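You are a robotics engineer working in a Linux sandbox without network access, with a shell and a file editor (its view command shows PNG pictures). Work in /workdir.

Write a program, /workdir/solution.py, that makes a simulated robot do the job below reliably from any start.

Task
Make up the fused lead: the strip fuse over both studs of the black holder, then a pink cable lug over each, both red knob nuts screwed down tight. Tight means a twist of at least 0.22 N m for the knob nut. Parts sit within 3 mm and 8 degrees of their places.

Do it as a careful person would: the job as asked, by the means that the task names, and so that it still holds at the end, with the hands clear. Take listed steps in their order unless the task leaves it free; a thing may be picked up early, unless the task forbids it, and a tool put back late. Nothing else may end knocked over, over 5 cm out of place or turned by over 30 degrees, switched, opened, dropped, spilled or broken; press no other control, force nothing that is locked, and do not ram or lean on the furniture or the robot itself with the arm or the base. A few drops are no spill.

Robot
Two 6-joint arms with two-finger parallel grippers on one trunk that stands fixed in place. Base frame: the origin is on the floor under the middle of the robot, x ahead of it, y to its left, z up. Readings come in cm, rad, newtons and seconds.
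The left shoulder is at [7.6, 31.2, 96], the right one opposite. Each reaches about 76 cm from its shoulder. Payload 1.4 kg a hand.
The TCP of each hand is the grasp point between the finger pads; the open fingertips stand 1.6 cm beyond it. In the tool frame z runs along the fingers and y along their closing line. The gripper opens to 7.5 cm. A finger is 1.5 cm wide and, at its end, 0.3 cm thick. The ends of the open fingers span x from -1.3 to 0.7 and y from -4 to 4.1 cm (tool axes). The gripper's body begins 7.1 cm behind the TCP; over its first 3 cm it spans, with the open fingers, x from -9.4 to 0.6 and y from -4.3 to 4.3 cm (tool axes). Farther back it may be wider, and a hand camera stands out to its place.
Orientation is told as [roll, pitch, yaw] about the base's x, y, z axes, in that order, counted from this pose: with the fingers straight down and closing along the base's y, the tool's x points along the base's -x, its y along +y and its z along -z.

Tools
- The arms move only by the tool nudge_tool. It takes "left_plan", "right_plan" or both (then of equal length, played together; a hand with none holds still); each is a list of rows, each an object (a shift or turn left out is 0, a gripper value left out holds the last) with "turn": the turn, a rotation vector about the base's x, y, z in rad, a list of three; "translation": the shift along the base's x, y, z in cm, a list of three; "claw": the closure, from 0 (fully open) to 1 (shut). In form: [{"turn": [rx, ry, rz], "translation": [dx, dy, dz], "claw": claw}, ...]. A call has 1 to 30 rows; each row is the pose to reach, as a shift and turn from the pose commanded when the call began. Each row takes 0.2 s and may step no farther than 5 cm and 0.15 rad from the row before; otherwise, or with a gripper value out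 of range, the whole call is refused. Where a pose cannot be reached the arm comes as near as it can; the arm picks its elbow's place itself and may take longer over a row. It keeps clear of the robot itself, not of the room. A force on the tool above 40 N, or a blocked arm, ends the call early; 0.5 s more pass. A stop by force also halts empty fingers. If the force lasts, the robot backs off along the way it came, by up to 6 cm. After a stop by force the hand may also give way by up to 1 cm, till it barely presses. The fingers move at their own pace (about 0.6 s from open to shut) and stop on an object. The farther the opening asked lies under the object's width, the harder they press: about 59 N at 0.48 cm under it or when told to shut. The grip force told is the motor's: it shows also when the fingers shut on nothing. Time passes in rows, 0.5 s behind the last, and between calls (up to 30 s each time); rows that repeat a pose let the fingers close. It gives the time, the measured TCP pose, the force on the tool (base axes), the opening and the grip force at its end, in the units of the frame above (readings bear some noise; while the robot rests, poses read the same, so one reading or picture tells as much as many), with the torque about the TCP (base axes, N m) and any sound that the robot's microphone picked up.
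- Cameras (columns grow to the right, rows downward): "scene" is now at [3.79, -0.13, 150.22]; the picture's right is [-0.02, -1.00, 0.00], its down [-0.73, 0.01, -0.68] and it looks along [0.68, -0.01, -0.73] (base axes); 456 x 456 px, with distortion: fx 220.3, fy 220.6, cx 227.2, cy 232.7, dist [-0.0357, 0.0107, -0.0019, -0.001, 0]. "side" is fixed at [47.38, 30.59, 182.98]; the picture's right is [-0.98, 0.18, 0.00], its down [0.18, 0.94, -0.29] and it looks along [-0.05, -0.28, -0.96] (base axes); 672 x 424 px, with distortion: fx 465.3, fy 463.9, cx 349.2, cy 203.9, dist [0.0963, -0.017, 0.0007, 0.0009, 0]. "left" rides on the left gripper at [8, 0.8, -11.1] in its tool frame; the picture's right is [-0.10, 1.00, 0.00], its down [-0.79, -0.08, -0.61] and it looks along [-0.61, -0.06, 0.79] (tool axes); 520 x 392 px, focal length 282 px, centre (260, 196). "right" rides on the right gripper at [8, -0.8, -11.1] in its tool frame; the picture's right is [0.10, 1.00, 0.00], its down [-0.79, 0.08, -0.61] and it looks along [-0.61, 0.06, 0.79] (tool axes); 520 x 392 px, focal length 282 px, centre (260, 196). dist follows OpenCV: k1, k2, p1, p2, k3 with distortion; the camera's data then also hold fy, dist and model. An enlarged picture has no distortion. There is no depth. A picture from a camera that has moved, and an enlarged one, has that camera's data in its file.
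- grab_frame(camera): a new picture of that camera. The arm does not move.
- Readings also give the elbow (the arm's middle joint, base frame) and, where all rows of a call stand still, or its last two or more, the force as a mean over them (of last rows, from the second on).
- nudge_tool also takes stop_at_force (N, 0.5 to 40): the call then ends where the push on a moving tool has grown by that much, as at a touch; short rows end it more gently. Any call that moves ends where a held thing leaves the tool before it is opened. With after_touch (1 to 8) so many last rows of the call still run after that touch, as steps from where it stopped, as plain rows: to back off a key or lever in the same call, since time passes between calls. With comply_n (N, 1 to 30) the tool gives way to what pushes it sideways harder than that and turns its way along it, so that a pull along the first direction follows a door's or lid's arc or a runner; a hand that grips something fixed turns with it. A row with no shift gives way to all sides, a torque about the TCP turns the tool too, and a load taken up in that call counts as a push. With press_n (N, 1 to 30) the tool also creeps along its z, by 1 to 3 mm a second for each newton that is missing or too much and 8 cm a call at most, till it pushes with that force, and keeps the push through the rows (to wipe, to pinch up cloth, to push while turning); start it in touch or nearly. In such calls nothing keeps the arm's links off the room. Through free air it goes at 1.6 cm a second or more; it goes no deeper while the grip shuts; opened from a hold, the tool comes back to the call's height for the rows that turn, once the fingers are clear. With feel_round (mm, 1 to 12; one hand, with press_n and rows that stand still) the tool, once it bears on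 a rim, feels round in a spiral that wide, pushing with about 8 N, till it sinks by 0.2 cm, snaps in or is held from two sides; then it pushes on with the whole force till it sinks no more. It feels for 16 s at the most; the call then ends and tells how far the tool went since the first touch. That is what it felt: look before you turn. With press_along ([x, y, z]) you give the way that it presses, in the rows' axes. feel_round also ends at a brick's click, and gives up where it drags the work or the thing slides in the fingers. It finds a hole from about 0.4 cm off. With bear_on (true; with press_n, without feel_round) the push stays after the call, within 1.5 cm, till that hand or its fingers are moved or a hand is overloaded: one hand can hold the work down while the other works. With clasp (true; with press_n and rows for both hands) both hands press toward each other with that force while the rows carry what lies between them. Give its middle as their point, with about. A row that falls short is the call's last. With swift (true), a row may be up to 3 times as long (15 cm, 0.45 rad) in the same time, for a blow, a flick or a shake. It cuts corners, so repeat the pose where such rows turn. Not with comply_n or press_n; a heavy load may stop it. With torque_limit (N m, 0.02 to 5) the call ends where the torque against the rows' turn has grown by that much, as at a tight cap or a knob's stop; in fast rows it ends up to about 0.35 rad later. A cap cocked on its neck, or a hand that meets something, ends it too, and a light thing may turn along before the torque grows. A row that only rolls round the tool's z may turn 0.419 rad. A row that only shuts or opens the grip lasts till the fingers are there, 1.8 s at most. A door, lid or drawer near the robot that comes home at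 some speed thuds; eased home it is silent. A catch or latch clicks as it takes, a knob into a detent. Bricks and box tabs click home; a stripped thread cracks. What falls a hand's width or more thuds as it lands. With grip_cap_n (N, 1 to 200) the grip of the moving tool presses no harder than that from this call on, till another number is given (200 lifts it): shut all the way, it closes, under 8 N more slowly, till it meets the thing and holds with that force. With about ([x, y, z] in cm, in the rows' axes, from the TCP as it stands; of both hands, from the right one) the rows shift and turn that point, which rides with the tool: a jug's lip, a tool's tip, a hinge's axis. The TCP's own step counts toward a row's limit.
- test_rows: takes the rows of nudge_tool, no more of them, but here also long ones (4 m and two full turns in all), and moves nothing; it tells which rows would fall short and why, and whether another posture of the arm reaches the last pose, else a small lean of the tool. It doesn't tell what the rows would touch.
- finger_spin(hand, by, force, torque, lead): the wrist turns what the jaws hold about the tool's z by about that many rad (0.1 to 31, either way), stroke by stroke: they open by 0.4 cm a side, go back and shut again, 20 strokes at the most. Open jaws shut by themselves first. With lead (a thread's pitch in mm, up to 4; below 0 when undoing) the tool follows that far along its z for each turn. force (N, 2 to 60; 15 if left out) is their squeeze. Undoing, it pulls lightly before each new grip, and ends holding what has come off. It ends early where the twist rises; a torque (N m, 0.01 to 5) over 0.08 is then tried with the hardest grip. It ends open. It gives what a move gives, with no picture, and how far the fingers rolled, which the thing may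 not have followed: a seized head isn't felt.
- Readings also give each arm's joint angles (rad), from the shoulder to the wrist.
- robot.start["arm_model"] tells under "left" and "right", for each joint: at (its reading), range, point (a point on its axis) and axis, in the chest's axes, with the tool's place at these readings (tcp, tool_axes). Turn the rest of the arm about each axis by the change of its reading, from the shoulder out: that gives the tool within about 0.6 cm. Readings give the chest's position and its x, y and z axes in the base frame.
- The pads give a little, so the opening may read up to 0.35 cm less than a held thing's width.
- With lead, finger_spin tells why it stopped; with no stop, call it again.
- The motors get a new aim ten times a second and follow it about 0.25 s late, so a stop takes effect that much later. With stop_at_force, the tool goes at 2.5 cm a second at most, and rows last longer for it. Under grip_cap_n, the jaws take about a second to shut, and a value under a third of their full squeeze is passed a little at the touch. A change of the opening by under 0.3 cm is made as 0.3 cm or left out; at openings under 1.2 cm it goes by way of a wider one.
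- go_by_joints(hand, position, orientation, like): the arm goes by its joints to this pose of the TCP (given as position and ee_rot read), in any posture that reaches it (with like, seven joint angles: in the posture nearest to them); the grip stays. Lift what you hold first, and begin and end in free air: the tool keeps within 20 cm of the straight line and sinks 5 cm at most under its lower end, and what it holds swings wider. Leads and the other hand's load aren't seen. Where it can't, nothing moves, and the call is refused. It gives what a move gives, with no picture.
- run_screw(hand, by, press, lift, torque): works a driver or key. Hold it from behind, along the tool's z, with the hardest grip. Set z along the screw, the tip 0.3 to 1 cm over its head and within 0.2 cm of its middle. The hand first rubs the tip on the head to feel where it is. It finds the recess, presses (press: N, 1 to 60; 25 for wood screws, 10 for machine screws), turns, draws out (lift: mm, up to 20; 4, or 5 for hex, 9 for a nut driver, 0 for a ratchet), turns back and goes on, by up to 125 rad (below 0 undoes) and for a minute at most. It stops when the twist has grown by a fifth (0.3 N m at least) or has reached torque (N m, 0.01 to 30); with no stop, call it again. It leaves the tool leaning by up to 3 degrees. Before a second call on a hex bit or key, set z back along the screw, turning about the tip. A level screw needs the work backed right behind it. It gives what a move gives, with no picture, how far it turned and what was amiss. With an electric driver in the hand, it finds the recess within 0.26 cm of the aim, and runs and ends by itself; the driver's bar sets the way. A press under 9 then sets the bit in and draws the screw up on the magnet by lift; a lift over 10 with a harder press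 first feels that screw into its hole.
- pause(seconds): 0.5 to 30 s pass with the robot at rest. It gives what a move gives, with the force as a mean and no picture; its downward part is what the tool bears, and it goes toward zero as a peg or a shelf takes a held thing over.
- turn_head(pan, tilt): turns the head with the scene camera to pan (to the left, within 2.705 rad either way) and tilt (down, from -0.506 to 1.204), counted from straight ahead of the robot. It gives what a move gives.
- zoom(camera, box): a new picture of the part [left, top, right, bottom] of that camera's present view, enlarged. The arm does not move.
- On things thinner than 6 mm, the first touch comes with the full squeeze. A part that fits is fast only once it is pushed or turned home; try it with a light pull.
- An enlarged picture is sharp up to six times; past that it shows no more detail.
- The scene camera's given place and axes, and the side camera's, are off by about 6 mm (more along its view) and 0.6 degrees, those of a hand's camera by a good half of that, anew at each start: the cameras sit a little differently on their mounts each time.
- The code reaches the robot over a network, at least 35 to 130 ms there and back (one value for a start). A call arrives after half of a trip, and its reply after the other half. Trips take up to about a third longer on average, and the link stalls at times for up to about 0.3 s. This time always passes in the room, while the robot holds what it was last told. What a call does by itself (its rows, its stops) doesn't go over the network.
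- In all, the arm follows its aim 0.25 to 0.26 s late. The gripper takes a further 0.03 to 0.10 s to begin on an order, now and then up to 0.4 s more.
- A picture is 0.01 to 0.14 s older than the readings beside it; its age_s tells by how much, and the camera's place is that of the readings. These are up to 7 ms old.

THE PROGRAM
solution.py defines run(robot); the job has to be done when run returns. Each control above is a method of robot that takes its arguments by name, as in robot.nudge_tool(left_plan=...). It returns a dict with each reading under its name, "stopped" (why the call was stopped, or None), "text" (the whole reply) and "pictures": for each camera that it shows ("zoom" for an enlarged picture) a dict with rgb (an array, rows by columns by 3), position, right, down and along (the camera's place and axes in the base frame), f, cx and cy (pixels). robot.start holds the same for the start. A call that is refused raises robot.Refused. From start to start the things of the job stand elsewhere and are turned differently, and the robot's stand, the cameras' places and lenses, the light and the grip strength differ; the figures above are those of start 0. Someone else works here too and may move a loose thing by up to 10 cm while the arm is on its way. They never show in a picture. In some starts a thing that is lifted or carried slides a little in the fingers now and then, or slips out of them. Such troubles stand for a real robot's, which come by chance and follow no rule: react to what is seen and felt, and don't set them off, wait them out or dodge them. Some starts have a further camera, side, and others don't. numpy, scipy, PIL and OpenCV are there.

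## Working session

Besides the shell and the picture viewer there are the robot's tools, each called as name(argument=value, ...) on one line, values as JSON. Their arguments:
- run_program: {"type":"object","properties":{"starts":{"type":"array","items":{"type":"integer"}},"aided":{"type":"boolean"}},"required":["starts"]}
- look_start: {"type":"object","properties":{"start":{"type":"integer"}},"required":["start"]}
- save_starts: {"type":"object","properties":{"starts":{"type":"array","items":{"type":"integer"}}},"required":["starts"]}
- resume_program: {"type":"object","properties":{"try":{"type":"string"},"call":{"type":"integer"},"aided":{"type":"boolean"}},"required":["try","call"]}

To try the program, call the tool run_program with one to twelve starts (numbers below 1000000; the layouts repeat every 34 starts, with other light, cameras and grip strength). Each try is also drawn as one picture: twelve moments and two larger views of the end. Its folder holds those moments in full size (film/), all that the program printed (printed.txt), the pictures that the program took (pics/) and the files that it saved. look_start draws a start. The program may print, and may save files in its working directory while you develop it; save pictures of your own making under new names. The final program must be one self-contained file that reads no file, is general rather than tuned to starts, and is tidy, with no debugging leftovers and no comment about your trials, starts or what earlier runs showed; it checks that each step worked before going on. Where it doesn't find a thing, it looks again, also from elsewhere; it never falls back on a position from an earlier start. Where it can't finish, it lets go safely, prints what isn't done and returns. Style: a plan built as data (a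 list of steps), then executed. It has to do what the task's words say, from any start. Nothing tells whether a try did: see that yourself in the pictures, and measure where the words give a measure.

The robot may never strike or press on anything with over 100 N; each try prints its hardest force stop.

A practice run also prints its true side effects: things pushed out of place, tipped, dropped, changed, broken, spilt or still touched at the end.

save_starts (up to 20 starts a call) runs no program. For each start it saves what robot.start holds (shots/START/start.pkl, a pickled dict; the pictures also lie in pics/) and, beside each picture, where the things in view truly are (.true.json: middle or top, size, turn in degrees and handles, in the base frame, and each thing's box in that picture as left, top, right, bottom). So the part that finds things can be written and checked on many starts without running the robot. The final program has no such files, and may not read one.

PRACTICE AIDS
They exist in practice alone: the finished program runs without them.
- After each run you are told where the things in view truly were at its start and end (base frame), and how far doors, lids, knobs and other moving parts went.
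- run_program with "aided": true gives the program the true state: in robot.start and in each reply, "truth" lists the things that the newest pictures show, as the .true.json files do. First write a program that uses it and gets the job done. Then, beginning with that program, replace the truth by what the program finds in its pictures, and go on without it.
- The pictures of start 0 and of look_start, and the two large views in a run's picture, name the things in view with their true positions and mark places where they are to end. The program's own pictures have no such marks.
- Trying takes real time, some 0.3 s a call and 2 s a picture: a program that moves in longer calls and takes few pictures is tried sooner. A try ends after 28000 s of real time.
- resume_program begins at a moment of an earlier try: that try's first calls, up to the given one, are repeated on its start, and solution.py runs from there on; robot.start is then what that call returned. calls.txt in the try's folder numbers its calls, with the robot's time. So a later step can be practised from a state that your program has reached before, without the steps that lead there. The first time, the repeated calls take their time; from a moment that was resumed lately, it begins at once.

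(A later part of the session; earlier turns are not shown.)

run_program(starts=[343,344,346,347,349,351,353,355,356,357,359,360], aided=false)

```text
start 343: the program ran to its end; ended at 1603 s after 724 calls; force stops 0; side effects: none; picture: runs/041_start343/film.png
truly, at the start (base frame, cm): strip fuse middle [54.5, -22.0, 80.9], turned -90.0 degrees; crimped ring lug middle [45.7, 15.4, 80.0], turned -17.0 degrees; crimped ring lug middle [43.9, -20.8, 80.0], turned 104.0 degrees; knob nut middle [55.1, -13.8, 80.6], turned -170.0 degrees; knob nut middle [32.5, 3.5, 79.3], turned 88.0 degrees; short power cable middle [41.1, -10.2, 79.9]; fused lead pallet middle [47.0, -3.0, 79.1], turned -90.0 degrees; strip fuse holder middle [52.5, -3.0, 81.3], turned -90.0 degrees; short power cable middle [56.2, 12.2, 79.9]
truly, at the end (base frame, cm): strip fuse middle [52.5, -3.0, 82.2], turned -89.0 degrees; crimped ring lug middle [52.5, -7.8, 82.5], turned -89.0 degrees; crimped ring lug middle [52.5, 1.7, 82.5], turned 91.0 degrees; knob nut middle [52.5, 0.0, 83.4], turned -139.0 degrees; knob nut middle [52.5, -6.0, 83.4], turned 41.0 degrees
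truly, parts that move: torque ring turns from -60 (shut) to 60 (open) degrees: -0 at the start, -0 to -0 on the way, -0 at the end; screwdriver bit turns from 0 (shut) to 360 (open) degrees: -0 at the start, -0 to -0 on the way, -0 at the end; direction switch slides from 0 (shut) to 9 (open) mm: 0 at the start, 0 to 0 on the way, 0 at the end; air screwdriver bit turns from 0 (shut) to 360 (open) degrees: -0 at the start, -0 to -0 on the way, -0 at the end
The fused lead is made up.

start 344: the program ran to its end; ended at 1562 s after 742 calls; force stops 0; side effects: none; picture: runs/041_start344/film.png
truly, at the start (base frame, cm): strip fuse middle [49.5, -17.0, 80.9], turned -90.0 degrees; crimped ring lug middle [40.5, 2.9, 80.1], turned -122.0 degrees; crimped ring lug middle [31.4, -11.3, 80.0], turned -96.0 degrees; knob nut middle [54.4, -10.6, 80.6], turned 121.0 degrees; knob nut middle [32.9, 11.0, 80.6], turned 81.0 degrees; short power cable middle [30.3, -22.3, 79.9]; short power cable middle [35.1, -6.7, 80.3]; fused lead pallet middle [42.0, 2.0, 79.1], turned -90.0 degrees; strip fuse holder middle [47.5, 2.0, 81.3], turned -90.0 degrees
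truly, at the end (base frame, cm): strip fuse middle [47.6, 2.0, 82.2], turned -90.0 degrees; crimped ring lug middle [47.5, 6.8, 82.5], turned 92.0 degrees; crimped ring lug middle [47.4, -2.8, 82.5], turned -92.0 degrees; knob nut middle [47.5, -1.1, 83.4], turned 101.0 degrees; knob nut middle [47.5, 5.0, 83.4], turned 86.0 degrees
truly, parts that move: direction switch slides from 0 (shut) to 9 (open) mm: 0 at the start, 0 to 0 on the way, 0 at the end; torque ring turns from -60 (shut) to 60 (open) degrees: -0 at the start, -0 to -0 on the way, -0 at the end; screwdriver trigger turns from 0 (shut) to 6 (open) degrees: -0 at the start, -0 to -0 on the way, -0 at the end; screwdriver bit turns from 0 (shut) to 360 (open) degrees: -0 at the start, -0 to -0 on the way, 0 at the end; air screwdriver bit turns from 0 (shut) to 360 (open) degrees: -0 at the start, -0 to -0 on the way, -0 at the end
The fused lead is made up.

start 346: the program ran to its end; ended at 1386 s after 630 calls; force stops 0; side effects: none; picture: runs/041_start346/film.png
truly, at the start (base frame, cm): strip fuse middle [39.5, -27.0, 80.9], turned -90.0 degrees; crimped ring lug middle [20.1, -12.7, 80.0], turned 4.0 degrees; crimped ring lug middle [44.0, 2.0, 80.0], turned 112.0 degrees; knob nut middle [34.0, 4.7, 80.6], turned -132.0 degrees; knob nut middle [41.0, 19.3, 80.6], turned 150.0 degrees; short power cable middle [30.9, -13.0, 81.1]; fused lead pallet middle [32.0, -8.0, 79.1], turned -90.0 degrees; strip fuse holder middle [37.5, -8.0, 81.3], turned -90.0 degrees; screwdriver bit middle [54.5, 27.9, 80.2], turned to -0.0 degrees (shut 0.0, open 360.0); power board middle [59.9, 47.5, 82.0], turned -87.0 degrees; short power cable middle [39.8, 12.2, 79.9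]; torque ring middle [55.0, 23.8, 80.2], turned to -0.0 degrees (shut -60.0, open 60.0); aluminium chassis plate middle [62.0, 45.5, 82.7], turned -87.0 degrees; screwdriver cord middle [63.6, -26.8, 78.5]; air screwdriver bit middle [60.5, 25.1, 78.8], turned to -0.0 degrees (shut 0.0, open 360.0); thermistor wire middle [67.6, 37.3, 83.6]
truly, at the end (base frame, cm): strip fuse middle [37.5, -8.0, 82.2], turned -92.0 degrees; crimped ring lug middle [37.5, -3.2, 82.5], turned 88.0 degrees; crimped ring lug middle [37.5, -12.8, 82.5], turned -92.0 degrees; knob nut middle [37.5, -5.0, 83.4], turned -139.0 degrees; knob nut middle [37.5, -11.1, 83.4], turned -167.0 degrees
truly, parts that move: screwdriver bit turns from 0 (shut) to 360 (open) degrees: -0 at the start, -0 to -0 on the way, -0 at the end; torque ring turns from -60 (shut) to 60 (open) degrees: -0 at the start, -0 to -0 on the way, -0 at the end; air screwdriver bit turns from 0 (shut) to 360 (open) degrees: -0 at the start, -0 to -0 on the way, -0 at the end; direction switch slides from 0 (shut) to 9 (open) mm: 0 at the start, 0 to 0 on the way, 0 at the end; screwdriver trigger turns from 0 (shut) to 6 (open) degrees: -0 at the start, -0 to -0 on the way, -0 at the end; air screwdriver lever turns from 0 (shut) to 6 (open) degrees: -0 at the start, -0 to -0 on the way, -0 at the end
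The fused lead is made up.

start 347: the program ran to its end; ended at 1453 s after 691 calls; force stops 0; side effects: none; picture: runs/041_start347/film.png
truly, at the start (base frame, cm): strip fuse middle [54.5, -32.0, 80.9], turned -90.0 degrees; crimped ring lug middle [36.7, -1.8, 80.0], turned 10.0 degrees; crimped ring lug middle [41.6, -25.9, 80.0], turned -40.0 degrees; knob nut middle [42.2, -9.5, 80.6], turned -130.0 degrees; knob nut middle [40.0, 3.5, 80.6], turned -8.0 degrees; fused lead pallet middle [47.0, -13.0, 79.1], turned -90.0 degrees; short power cable middle [50.0, -33.0, 79.9]; short power cable middle [47.5, 0.1, 79.9]; strip fuse holder middle [52.5, -13.0, 81.3], turned -90.0 degrees
truly, at the end (base frame, cm): strip fuse middle [52.4, -13.1, 82.2], turned 90.0 degrees; crimped ring lug middle [52.5, -8.3, 82.5], turned 91.0 degrees; crimped ring lug middle [52.4, -17.8, 82.5], turned -92.0 degrees; knob nut middle [52.5, -10.0, 83.4], turned 162.0 degrees; knob nut middle [52.5, -16.1, 83.4], turned -31.0 degrees
truly, parts that move: torque ring turns from -60 (shut) to 60 (open) degrees: -0 at the start, -0 to -0 on the way, -0 at the end; screwdriver trigger turns from 0 (shut) to 6 (open) degrees: -0 at the start, -0 to -0 on the way, -0 at the end; screwdriver bit turns from 0 (shut) to 360 (open) degrees: -0 at the start, -0 to -0 on the way, 0 at the end; air screwdriver bit turns from 0 (shut) to 360 (open) degrees: -0 at the start, -0 to -0 on the way, -0 at the end; direction switch slides from 0 (shut) to 9 (open) mm: 0 at the start, 0 to 0 on the way, 0 at the end
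Trying to put a lug over the left stud: the right arm was stopped: stopped in row 8 (right hand): the held thing left the tool; the commanded pose is now the measured one.
The fused lead is made up.

start 349: the program ran to its end; ended at 1314 s after 620 calls; force stops 0; side effects: none; picture: runs/041_start349/film.png
truly, at the start (base frame, cm): strip fuse middle [44.5, -27.0, 80.9], turned -90.0 degrees; crimped ring lug middle [40.0, 13.5, 80.0], turned 54.0 degrees; crimped ring lug middle [36.8, -33.4, 80.0], turned 113.0 degrees; knob nut middle [48.4, -9.1, 80.6], turned -14.0 degrees; knob nut middle [34.2, 14.7, 80.6], turned 146.0 degrees; fused lead pallet middle [37.0, -8.0, 79.1], turned -90.0 degrees; strip fuse holder middle [42.5, -8.0, 81.3], turned -90.0 degrees; short power cable middle [46.5, 22.4, 79.8]; short power cable middle [32.5, -23.2, 79.9]; direction switch middle [61.1, 14.1, 82.6], slid to 0.0 (shut 0.0, open 0.9); electric screwdriver middle [61.5, 13.8, 80.2], turned -83.0 degrees; torque ring middle [60.0, 23.8, 80.2], turned to -0.0 degrees (shut -60.0, open 60.0); screwdriver trigger middle [63.1, 18.7, 80.2], turned to -0.0 degrees (shut 0.0, open 6.0); screwdriver bit middle [59.5, 27.9, 80.2], turned to -0.0 degrees (shut 0.0, open 360.0)
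truly, at the end (base frame, cm): strip fuse middle [42.5, -7.9, 82.2], turned -90.0 degrees; crimped ring lug middle [42.5, -12.8, 82.5], turned -86.0 degrees; crimped ring lug middle [42.5, -3.2, 82.5], turned 89.0 degrees; knob nut middle [42.5, -4.9, 83.4], turned -77.0 degrees; knob nut middle [42.5, -11.0, 83.4], turned 151.0 degrees
truly, parts that move: direction switch slides from 0 (shut) to 9 (open) mm: 0 at the start, 0 to 0 on the way, 0 at the end; torque ring turns from -60 (shut) to 60 (open) degrees: -0 at the start, -0 to -0 on the way, -0 at the end; screwdriver trigger turns from 0 (shut) to 6 (open) degrees: -0 at the start, -0 to -0 on the way, -0 at the end; screwdriver bit turns from 0 (shut) to 360 (open) degrees: -0 at the start, -0 to -0 on the way, -0 at the end; air screwdriver bit turns from 0 (shut) to 360 (open) degrees: -0 at the start, -0 to -0 on the way, -0 at the end
The fused lead is made up.

start 351: the program ran to its end; ended at 1317 s after 596 calls; force stops 0; side effects: none; picture: runs/041_start351/film.png
truly, at the start (base frame, cm): strip fuse middle [49.5, -27.0, 80.9], turned -90.0 degrees; crimped ring lug middle [30.2, -2.9, 80.0], turned 79.0 degrees; crimped ring lug middle [41.3, -17.7, 80.0], turned -103.0 degrees; knob nut middle [35.9, -21.0, 80.6], turned -156.0 degrees; knob nut middle [35.1, -8.5, 80.6], turned -9.0 degrees; short power cable middle [38.9, -28.4, 79.9]; short power cable middle [32.4, 7.9, 79.9]; fused lead pallet middle [42.0, -8.0, 79.1], turned -90.0 degrees; strip fuse holder middle [47.5, -8.0, 81.3], turned -90.0 degrees; screwdriver bit middle [64.5, 27.9, 80.2], turned to -0.0 degrees (shut 0.0, open 360.0); torque ring middle [65.0, 23.8, 80.2], turned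 to -0.0 degrees (shut -60.0, open 60.0); direction switch middle [66.1, 14.1, 82.6], slid to 0.0 (shut 0.0, open 0.9); electric screwdriver middle [66.5, 13.8, 80.2], turned -83.0 degrees
truly, at the end (base frame, cm): strip fuse middle [47.5, -8.0, 82.2], turned -92.0 degrees; crimped ring lug middle [47.4, -3.2, 82.5], turned 92.0 degrees; crimped ring lug middle [47.4, -12.8, 82.5], turned -93.0 degrees; knob nut middle [47.5, -11.1, 83.4], turned -139.0 degrees; knob nut middle [47.5, -5.0, 83.4], turned -32.0 degrees
truly, parts that move: screwdriver bit turns from 0 (shut) to 360 (open) degrees: -0 at the start, -0 to -0 on the way, -0 at the end; torque ring turns from -60 (shut) to 60 (open) degrees: -0 at the start, -0 to -0 on the way, -0 at the end; direction switch slides from 0 (shut) to 9 (open) mm: 0 at the start, 0 to 0 on the way, 0 at the end; air screwdriver bit turns from 0 (shut) to 360 (open) degrees: -0 at the start, -0 to -0 on the way, -0 at the end
The fused lead is made up.

start 353: the program ran to its end; ended at 1336 s after 615 calls; force stops 0; side effects: none; picture: runs/041_start353/film.png
truly, at the start (base frame, cm): strip fuse middle [49.5, -22.0, 80.9], turned -90.0 degrees; crimped ring lug middle [55.9, 1.5, 79.6], turned -109.0 degrees; crimped ring lug middle [48.6, 23.7, 80.2], turned 48.0 degrees; knob nut middle [33.2, 6.5, 80.6], turned 62.0 degrees; knob nut middle [41.1, 13.3, 80.6], turned -179.0 degrees; fused lead pallet middle [42.0, -3.0, 79.1], turned -90.0 degrees; strip fuse holder middle [47.5, -3.0, 81.3], turned -90.0 degrees; short power cable middle [52.3, -8.9, 79.8]; short power cable middle [55.9, 31.9, 79.2]; direction switch middle [66.1, 19.1, 82.6], slid to 0.0 (shut 0.0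, open 0.9); electric screwdriver middle [66.5, 18.8, 80.2], turned -83.0 degrees; torque ring middle [65.0, 28.8, 80.2], turned to -0.0 degrees (shut -60.0, open 60.0); screwdriver bit middle [64.5, 32.9, 80.2], turned to -0.0 degrees (shut 0.0, open 360.0); screwdriver trigger middle [68.1, 23.7, 80.2], turned to -0.0 degrees (shut 0.0, open 6.0)
truly, at the end (base frame, cm): strip fuse middle [47.4, -3.0, 82.2], turned -91.0 degrees; crimped ring lug middle [47.5, -7.8, 82.5], turned -92.0 degrees; crimped ring lug middle [47.6, 1.8, 82.5], turned 88.0 degrees; knob nut middle [47.5, 0.0, 83.4], turned 95.0 degrees; knob nut middle [47.5, -6.1, 83.4], turned 161.0 degrees
truly, parts that move: direction switch slides from 0 (shut) to 9 (open) mm: 0 at the start, 0 to 0 on the way, 0 at the end; torque ring turns from -60 (shut) to 60 (open) degrees: -0 at the start, -0 to -0 on the way, -0 at the end; screwdriver bit turns from 0 (shut) to 360 (open) degrees: -0 at the start, -0 to -0 on the way, 0 at the end; screwdriver trigger turns from 0 (shut) to 6 (open) degrees: -0 at the start, -0 to -0 on the way, -0 at the end; air screwdriver bit turns from 0 (shut) to 360 (open) degrees: -0 at the start, -0 to -0 on the way, -0 at the end
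The fused lead is made up.

start 355: the program ran to its end; ended at 1374 s after 636 calls; force stops 0; side effects: none; picture: runs/041_start355/film.png
truly, at the start (base frame, cm): strip fuse middle [49.5, -17.0, 80.9], turned -90.0 degrees; crimped ring lug middle [35.3, 12.4, 80.0], turned 22.0 degrees; crimped ring lug middle [55.9, 13.3, 80.0], turned -166.0 degrees; knob nut middle [52.4, -9.7, 80.6], turned 75.0 degrees; knob nut middle [39.6, 25.0, 80.6], turned -18.0 degrees; short power cable middle [45.5, 16.5, 79.9]; short power cable middle [45.1, 11.1, 79.9]; fused lead pallet middle [42.0, 2.0, 79.1], turned -90.0 degrees; strip fuse holder middle [47.5, 2.0, 81.3], turned -90.0 degrees; direction switch middle [66.1, 24.1, 82.6], slid to 0.0 (shut 0.0, open 0.9); electric screwdriver middle [66.5, 23.8, 80.2], turned -83.0 degrees; torque ring middle [65.0, 33.8, 80.2], turned to -0.0 degrees (shut -60.0, open 60.0)
truly, at the end (base frame, cm): strip fuse middle [47.4, 1.9, 82.2], turned -90.0 degrees; crimped ring lug middle [47.7, 6.8, 82.5], turned 87.0 degrees; crimped ring lug middle [47.6, -2.8, 82.5], turned -89.0 degrees; knob nut middle [47.5, -1.1, 83.4], turned 101.0 degrees; knob nut middle [47.5, 5.0, 83.4], turned -18.0 degrees
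truly, parts that move: direction switch slides from 0 (shut) to 9 (open) mm: 0 at the start, 0 to 0 on the way, 0 at the end; torque ring turns from -60 (shut) to 60 (open) degrees: -0 at the start, -0 to -0 on the way, -0 at the end; screwdriver trigger turns from 0 (shut) to 6 (open) degrees: -0 at the start, -0 to -0 on the way, -0 at the end; screwdriver bit turns from 0 (shut) to 360 (open) degrees: -0 at the start, -0 to -0 on the way, 0 at the end; air screwdriver bit turns from 0 (shut) to 360 (open) degrees: -0 at the start, -0 to -0 on the way, -0 at the end
The fused lead is made up.

start 356: the program ran to its end; ended at 1383 s after 640 calls; force stops 0; side effects: none; picture: runs/041_start356/film.png
truly, at the start (base frame, cm): strip fuse middle [54.5, -17.0, 80.9], turned -90.0 degrees; crimped ring lug middle [48.7, 25.8, 80.0], turned -124.0 degrees; crimped ring lug middle [34.8, 2.8, 80.0], turned -22.0 degrees; knob nut middle [41.0, 5.5, 80.6], turned 23.0 degrees; knob nut middle [32.9, 10.1, 79.2], turned 30.0 degrees; short power cable middle [42.6, 16.6, 79.9]; short power cable middle [45.1, -0.9, 80.9]; fused lead pallet middle [47.0, 2.0, 79.1], turned -90.0 degrees; strip fuse holder middle [52.5, 2.0, 81.3], turned -90.0 degrees
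truly, at the end (base frame, cm): strip fuse middle [52.5, 2.0, 82.2], turned -89.0 degrees; crimped ring lug middle [52.5, -2.7, 82.5], turned -90.0 degrees; crimped ring lug middle [52.5, 6.8, 82.5], turned 92.0 degrees; knob nut middle [52.5, 5.1, 83.4], turned 45.0 degrees; knob nut middle [52.5, -1.0, 83.4], turned -95.0 degrees
truly, parts that move: torque ring turns from -60 (shut) to 60 (open) degrees: -0 at the start, -0 to -0 on the way, -0 at the end; screwdriver trigger turns from 0 (shut) to 6 (open) degrees: -0 at the start, -0 to -0 on the way, -0 at the end; screwdriver bit turns from 0 (shut) to 360 (open) degrees: -0 at the start, -0 to -0 on the way, 0 at the end; air screwdriver bit turns from 0 (shut) to 360 (open) degrees: -0 at the start, -0 to -0 on the way, -0 at the end; direction switch slides from 0 (shut) to 9 (open) mm: 0 at the start, 0 to 0 on the way, 0 at the end
The fused lead is made up.

start 357: the program ran to its end; ended at 1495 s after 718 calls; force stops 0; side effects: none; picture: runs/041_start357/film.png
truly, at the start (base frame, cm): strip fuse middle [49.5, -22.0, 80.9], turned -90.0 degrees; crimped ring lug middle [40.1, -15.3, 80.0], turned -148.0 degrees; crimped ring lug middle [31.8, -8.8, 80.5], turned 137.0 degrees; knob nut middle [42.1, 21.3, 80.6], turned 58.0 degrees; knob nut middle [51.9, 15.6, 80.6], turned 139.0 degrees; short power cable middle [30.8, -21.2, 79.9]; screwdriver bit middle [64.5, 32.9, 80.2], turned to -0.0 degrees (shut 0.0, open 360.0)
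truly, at the end (base frame, cm): strip fuse middle [47.5, -3.0, 82.2], turned -90.0 degrees; crimped ring lug middle [47.4, -7.8, 82.5], turned -91.0 degrees; crimped ring lug middle [47.6, 1.8, 82.5], turned 87.0 degrees; knob nut middle [47.5, -6.1, 83.4], turned -76.0 degrees; knob nut middle [47.5, 0.0, 83.4], turned 147.0 degrees
truly, parts that move: screwdriver bit turns from 0 (shut) to 360 (open) degrees: -0 at the start, -0 to -0 on the way, -0 at the end; torque ring turns from -60 (shut) to 60 (open) degrees: -0 at the start, -0 to -0 on the way, -0 at the end; air screwdriver bit turns from 0 (shut) to 360 (open) degrees: -0 at the start, -0 to -0 on the way, -0 at the end; direction switch slides from 0 (shut) to 9 (open) mm: 0 at the start, 0 to 0 on the way, 0 at the end; screwdriver trigger turns from 0 (shut) to 6 (open) degrees: -0 at the start, -0 to -0 on the way, -0 at the end
Trying to put a lug over the left stud: the right arm was stopped: stopped in row 8 (right hand): the held thing left the tool; the commanded pose is now the measured one.
Trying to put a lug over the left stud: the right arm was stopped: stopped in row 8 (right hand): the held thing left the tool; the commanded pose is now the measured one.
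Trying to put a lug over the right stud: the left arm was stopped: stopped in row 5 (left hand): the held thing left the tool; the commanded pose is now the measured one.
Trying to start a nut on the left stud: the nut is no longer where it was.
The fused lead is made up.

start 359: the program ran to its end; ended at 1264 s after 592 calls; force stops 0; side effects: none; picture: runs/041_start359/film.png
truly, at the start (base frame, cm): strip fuse middle [39.5, -22.0, 80.9], turned -90.0 degrees; crimped ring lug middle [32.4, 7.5, 80.2], turned -14.0 degrees; crimped ring lug middle [35.2, 15.6, 80.0], turned 80.0 degrees; knob nut middle [32.0, -20.5, 80.6], turned -168.0 degrees; knob nut middle [19.8, 2.1, 80.6], turned -117.0 degrees; strip fuse holder middle [37.5, -3.0, 81.3], turned -90.0 degrees; fused lead pallet middle [32.0, -3.0, 79.1], turned -90.0 degrees; short power cable middle [43.3, 6.2, 79.8]; short power cable middle [37.1, 26.4, 79.8]; direction switch middle [56.1, 19.1, 82.6], slid to 0.0 (shut 0.0, open 0.9); electric screwdriver middle [56.5, 18.8, 80.2], turned -83.0 degrees; torque ring middle [55.0, 28.8, 80.2], turned to -0.0 degrees (shut -60.0, open 60.0); screwdriver trigger middle [58.1, 23.7, 80.2], turned to -0.0 degrees (shut 0.0, open 6.0); screwdriver cord middle [63.6, -21.8, 78.5]; screwdriver bit middle [54.5, 32.9, 80.2], turned to -0.0 degrees (shut 0.0, open 360.0)
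truly, at the end (base frame, cm): strip fuse middle [37.6, -3.0, 82.2], turned -90.0 degrees; crimped ring lug middle [37.6, 1.8, 82.5], turned 90.0 degrees; crimped ring lug middle [37.5, -7.8, 82.5], turned -87.0 degrees; knob nut middle [37.5, 0.0, 83.4], turned -63.0 degrees; knob nut middle [37.5, -6.1, 83.4], turned -77.0 degrees
truly, parts that move: direction switch slides from 0 (shut) to 9 (open) mm: 0 at the start, 0 to 0 on the way, 0 at the end; torque ring turns from -60 (shut) to 60 (open) degrees: -0 at the start, -0 to -0 on the way, -0 at the end; screwdriver trigger turns from 0 (shut) to 6 (open) degrees: -0 at the start, -0 to -0 on the way, -0 at the end; screwdriver bit turns from 0 (shut) to 360 (open) degrees: -0 at the start, -0 to -0 on the way, 0 at the end; air screwdriver bit turns from 0 (shut) to 360 (open) degrees: -0 at the start, -0 to -0 on the way, -0 at the end
The fused lead is made up.

start 360: the program ran to its end; ended at 1429 s after 627 calls; force stops 0; side effects: none; picture: runs/041_start360/film.png
truly, at the start (base frame, cm): strip fuse middle [39.5, -12.0, 80.9], turned -90.0 degrees; crimped ring lug middle [20.0, -3.7, 80.0], turned -79.0 degrees; crimped ring lug middle [43.1, 13.9, 80.0], turned 104.0 degrees; knob nut middle [30.1, 28.4, 80.6], turned 92.0 degrees; knob nut middle [44.3, -0.8, 80.6], turned -58.0 degrees; short power cable middle [22.1, -14.5, 79.9]; strip fuse holder middle [37.5, 7.0, 81.3], turned -90.0 degrees; fused lead pallet middle [32.0, 7.0, 79.1], turned -90.0 degrees; short power cable middle [40.4, 24.6, 79.9]; direction switch middle [56.1, 29.1, 82.6], slid to 0.0 (shut 0.0, open 0.9); electric screwdriver middle [56.5, 28.8, 80.2], turned -83.0 degrees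; torque ring middle [55.0, 38.8, 80.2], turned to -0.0 degrees (shut -60.0, open 60.0); screwdriver bit middle [54.5, 42.9, 80.2], turned to -0.0 degrees (shut 0.0, open 360.0); screwdriver cord middle [63.6, -11.8, 78.5]
truly, at the end (base frame, cm): strip fuse middle [37.5, 7.1, 82.2], turned -90.0 degrees; crimped ring lug middle [37.5, 2.2, 82.5], turned -91.0 degrees; crimped ring lug middle [37.5, 11.7, 82.5], turned 90.0 degrees; knob nut middle [37.5, 10.0, 83.4], turned -140.0 degrees; knob nut middle [37.5, 3.9, 83.4], turned -79.0 degrees
truly, parts that move: direction switch slides from 0 (shut) to 9 (open) mm: 0 at the start, 0 to 0 on the way, 0 at the end; torque ring turns from -60 (shut) to 60 (open) degrees: -0 at the start, -0 to -0 on the way, -0 at the end; screwdriver bit turns from 0 (shut) to 360 (open) degrees: -0 at the start, -0 to -0 on the way, 0 at the end; air screwdriver bit turns from 0 (shut) to 360 (open) degrees: -0 at the start, -0 to -0 on the way, -0 at the end
The fused lead is made up.
```

View /workdir/runs/041_start357/film.png

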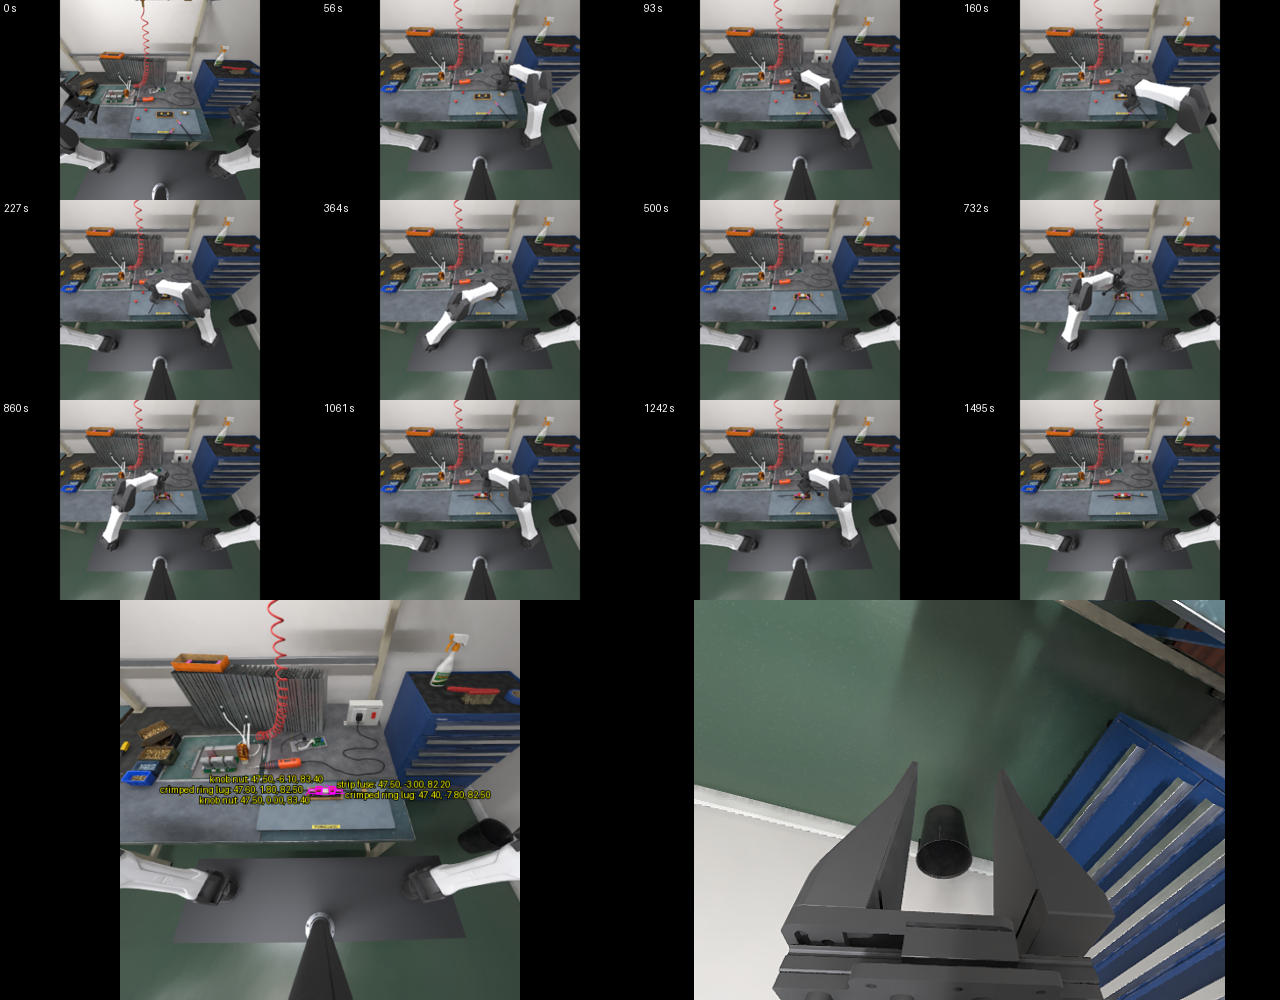

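```bash
cd /workdir; ls runs/041_start357; tail -n 12 runs/041_start357/calls.txt | cut -c1-260; echo; grep -l -i -E "crack" runs/04*/calls.txt runs/04*/log.txt 2>/dev/null; grep -c -i "thud" runs/041*/calls.txt; grep -i -h -o -E "sound[^;]{0,80}" runs/040*/log.txt | sort | uniq -c | head; cat runs/041_start357/printed.txt
```

```text
calls.txt
film
film.png
pics
printed.txt
solution.py
707 1482.5 s nudge_tool
708 1483.4 s nudge_tool
709 1484.4 s nudge_tool
710 1486.4 s nudge_tool
711 1492.8 s nudge_tool
712 1492.8 s zoom
713 1493.0 s zoom
714 1493.1 s zoom
715 1493.1 s zoom
716 1493.3 s zoom
717 1494.4 s zoom
718 1495.0 s zoom

runs/041_start343/calls.txt:0
runs/041_start344/calls.txt:0
runs/041_start346/calls.txt:0
runs/041_start347/calls.txt:0
runs/041_start349/calls.txt:0
runs/041_start351/calls.txt:0
runs/041_start353/calls.txt:0
runs/041_start355/calls.txt:0
runs/041_start356/calls.txt:0
runs/041_start357/calls.txt:0
runs/041_start359/calls.txt:0
runs/041_start360/calls.txt:0
      1 SOUND ['heard: thud']
Trying to put a lug over the left stud: the right arm was stopped: stopped in row 8 (right hand): the held thing left the tool; the commanded pose is now the measured one.
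Trying to put a lug over the left stud: the right arm was stopped: stopped in row 8 (right hand): the held thing left the tool; the commanded pose is now the measured one.
Trying to put a lug over the right stud: the left arm was stopped: stopped in row 5 (left hand): the held thing left the tool; the commanded pose is now the measured one.
Trying to start a nut on the left stud: the nut is no longer where it was.
The fused lead is made up.
```

```bash
cd /workdir && ls runs/041_start357/pics | tail -n 16; cat dev/log.py | head -80; grep -n -i -E "twist|torque" runs/040_start239/log.txt | tail -n 14 | cut -c1-200
```

```text
756_zoom.json
756_zoom.png
773_zoom.json
773_zoom.png
774_zoom.json
774_zoom.png
775_zoom.json
775_zoom.png
776_zoom.json
776_zoom.png
777_zoom.json
777_zoom.png
778_zoom.json
778_zoom.png
779_zoom.json
779_zoom.png
# ---- DEV ONLY: logging round the real program
import pickle, time, functools, traceback
np.set_printoptions(precision=2,suppress=True,linewidth=200)
DBG={'n':0,'calls':0,'depth':0,'t':0.0,'truth':{},'snap':True}
LOGF=open('log.txt','w')
def log(*a):
    print(f"{DBG['calls']:4d} {DBG['t']:6.0f} "+'  '*DBG['depth']+' '.join(str(x) for x in a),file=LOGF,flush=True)
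def p6(T): return f"{T[:3,3]} y{heading(T[:3,0])/DEG:.0f} t{tilt_of(T)/DEG:.0f}"
def ptool(T): return f"{T[:3,3]} lean{angle_between(T[:3,2],-Z)/DEG:.0f} side{math.asin(T[2,1])/DEG:.0f} x{heading(-T[:3,0])/DEG:.0f}{'cam' if T[2,0]<0 else 'body'}"
def snap(name,view,items=()):
    DBG['n']+=1
    if DBG['snap']:
        im=view.rgb[...,::-1].copy()
        for sh,T in items:
            for p in contour(sh,T,view)[2]: cv2.circle(im,tuple(int(round(v*16)) for v in p),8,(0,255,0),-1,cv2.LINE_AA,4)
        cv2.imwrite(f"d{DBG['n']:03d}_{name}.jpg",im,[cv2.IMWRITE_JPEG_QUALITY,85])
        pickle.dump(dict(png=cv2.imencode('.jpg',view.rgb,[cv2.IMWRITE_JPEG_QUALITY,98,cv2.IMWRITE_JPEG_SAMPLING_FACTOR,cv2.IMWRITE_JPEG_SAMPLING_FACTOR_444])[1],f=view.f,cx=view.middle[0]+.5,cy=view.middle[1]+.5,camera=view.camera,poses=[i[1] for i in items],
             cover=[({id(HOLDER):'HOLDER',id(FUSE):'FUSE',id(LUG):'LUG',id(NUT):'NUT',id(ROBOT_PLATE):'ROBOT_PLATE'}.get(id(c[0]),getattr(c[0],'gap',None)),c[1]) for c in view.cover]),open(f"d{DBG['n']:03d}_{name}.pkl",'wb'))
    return f"d{DBG['n']:03d}"
_fs=fingers_shape
def fingers_shape(gap):
    s=_fs(gap); s.gap=gap; return s
def things(reply):
    t=reply.get('truth')
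    if isinstance(t,dict):
        t=[x for v in t.values() for x in (v['things'] if isinstance(v,dict) else v if isinstance(v,list) else [])]
    return t or []
NAMES={'strip fuse':'F','crimped ring lug':'L','knob nut':'N','strip fuse holder':'H'}
def truth(link):
    if 'truth' not in link.robot.start: return
    seen=[]
    for t in things(link.latest_any):
        if t['name'] in NAMES:
            s=f"{NAMES[t['name']]}{t['centre']}y{t['yaw']:.0f}t{t['tilt']}".replace(' ','')
            if s not in seen: seen.append(s)
    log('truth',*seen)
_call=Link.call
def _counted(self,control,**k):
    DBG['calls']+=1
    try: r=_call(self,control,**k)
    except Trouble as t: log('REFUSED',t); raise
    DBG['t']=r.get('time',DBG['t']); DBG['link']=self
    if things(r): self.latest_any=r
    if r.get('stopped') or any('out of reach' in key for key in r): log('STOP',control,r['stopped'],[ (key,r[key]) for key in r if 'out of reach' in key])
    if 'sound' in r['text'].lower() or 'thud' in r['text']: log('SOUND',[l for l in r['text'].splitlines() if 'sound' in l.lower() or 'thud' in l])
    return r
Link.call=_counted; Link.latest_any={}
def traced(owner,name,before=None,after=None):
    f=owner.get(name) if isinstance(owner,dict) else getattr(owner,name,None)
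    if f is None: return
    @functools.wraps(f)
    def g(*a,**k):
        if before: log(name,before(*a,**k)); DBG['depth']+=1
        try: r=f(*a,**k)
        except Trouble as t:
            if not getattr(t,'logged',0): log('TROUBLE in',name,':',t); t.logged=1
            raise
        finally:
            if before: DBG['depth']-=1
        if after:
            s=after(r,*a,**k)
            if s is not None: log(name,'->',s)
        return r
    if isinstance(owner,dict): owner[name]=g
    else: setattr(owner,name,g)
G=globals()
def ppart(p): return 'None' if p is None else f"{p.kind.name} {p6(p.pose)} tr{p.trust:.2f}"
def pmove(m): return 'None' if not m else f"{m.part.kind.name} {m.arm.hand} from {ptool(m.tool)} {'FIT' if m.fits else 'DRAG' if m.drags else 'REST'} {ptool(m.goal@m.grip)} c{m.cost:.1f} r{m.raised:.2f}"
traced(G,'best_fit',after=lambda r,kind,patch,*a,**k: None if DBG.get('quiet') else snap(kind.name,patch.view,[(kind.shape,r.pose)])+' '+ppart(r)+err(r))
traced(G,'find_holder',after=lambda r,shape,view,guess,doubt: snap('holder',view,[(shape,r.pose)])+f" m{r.match:.2f} shown{r.shown:.0f} d{r.pose[:3,3]-guess[:3,3]} {np.degrees(rotvec(r.pose@inv(guess)))}")
_identify=identify
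def identify(kind,view,pixel,ground,guesses=(),finalists=4):
    DBG['quiet']=finalists<4
    try: return _identify(kind,view,pixel,ground,guesses,finalists)
    finally: DBG['quiet']=False
traced(Scene,'calibrate',lambda s,a:a.hand,lambda r,s,a:f"slant{np.degrees(a.slant)} off{a.offset} mount{a.mount[:3,3]}")
traced(Scene,'locate_holder',after=lambda r,s:p6(s.holder))
def _sv(r,s,*a):
    truth(s.link); return f"loose {[p.kind.name for p in s.loose]} seated {[(k.name,sd) for k,sd in s.seated]}"
traced(Scene,'survey',lambda s,*a:'',_sv)
```

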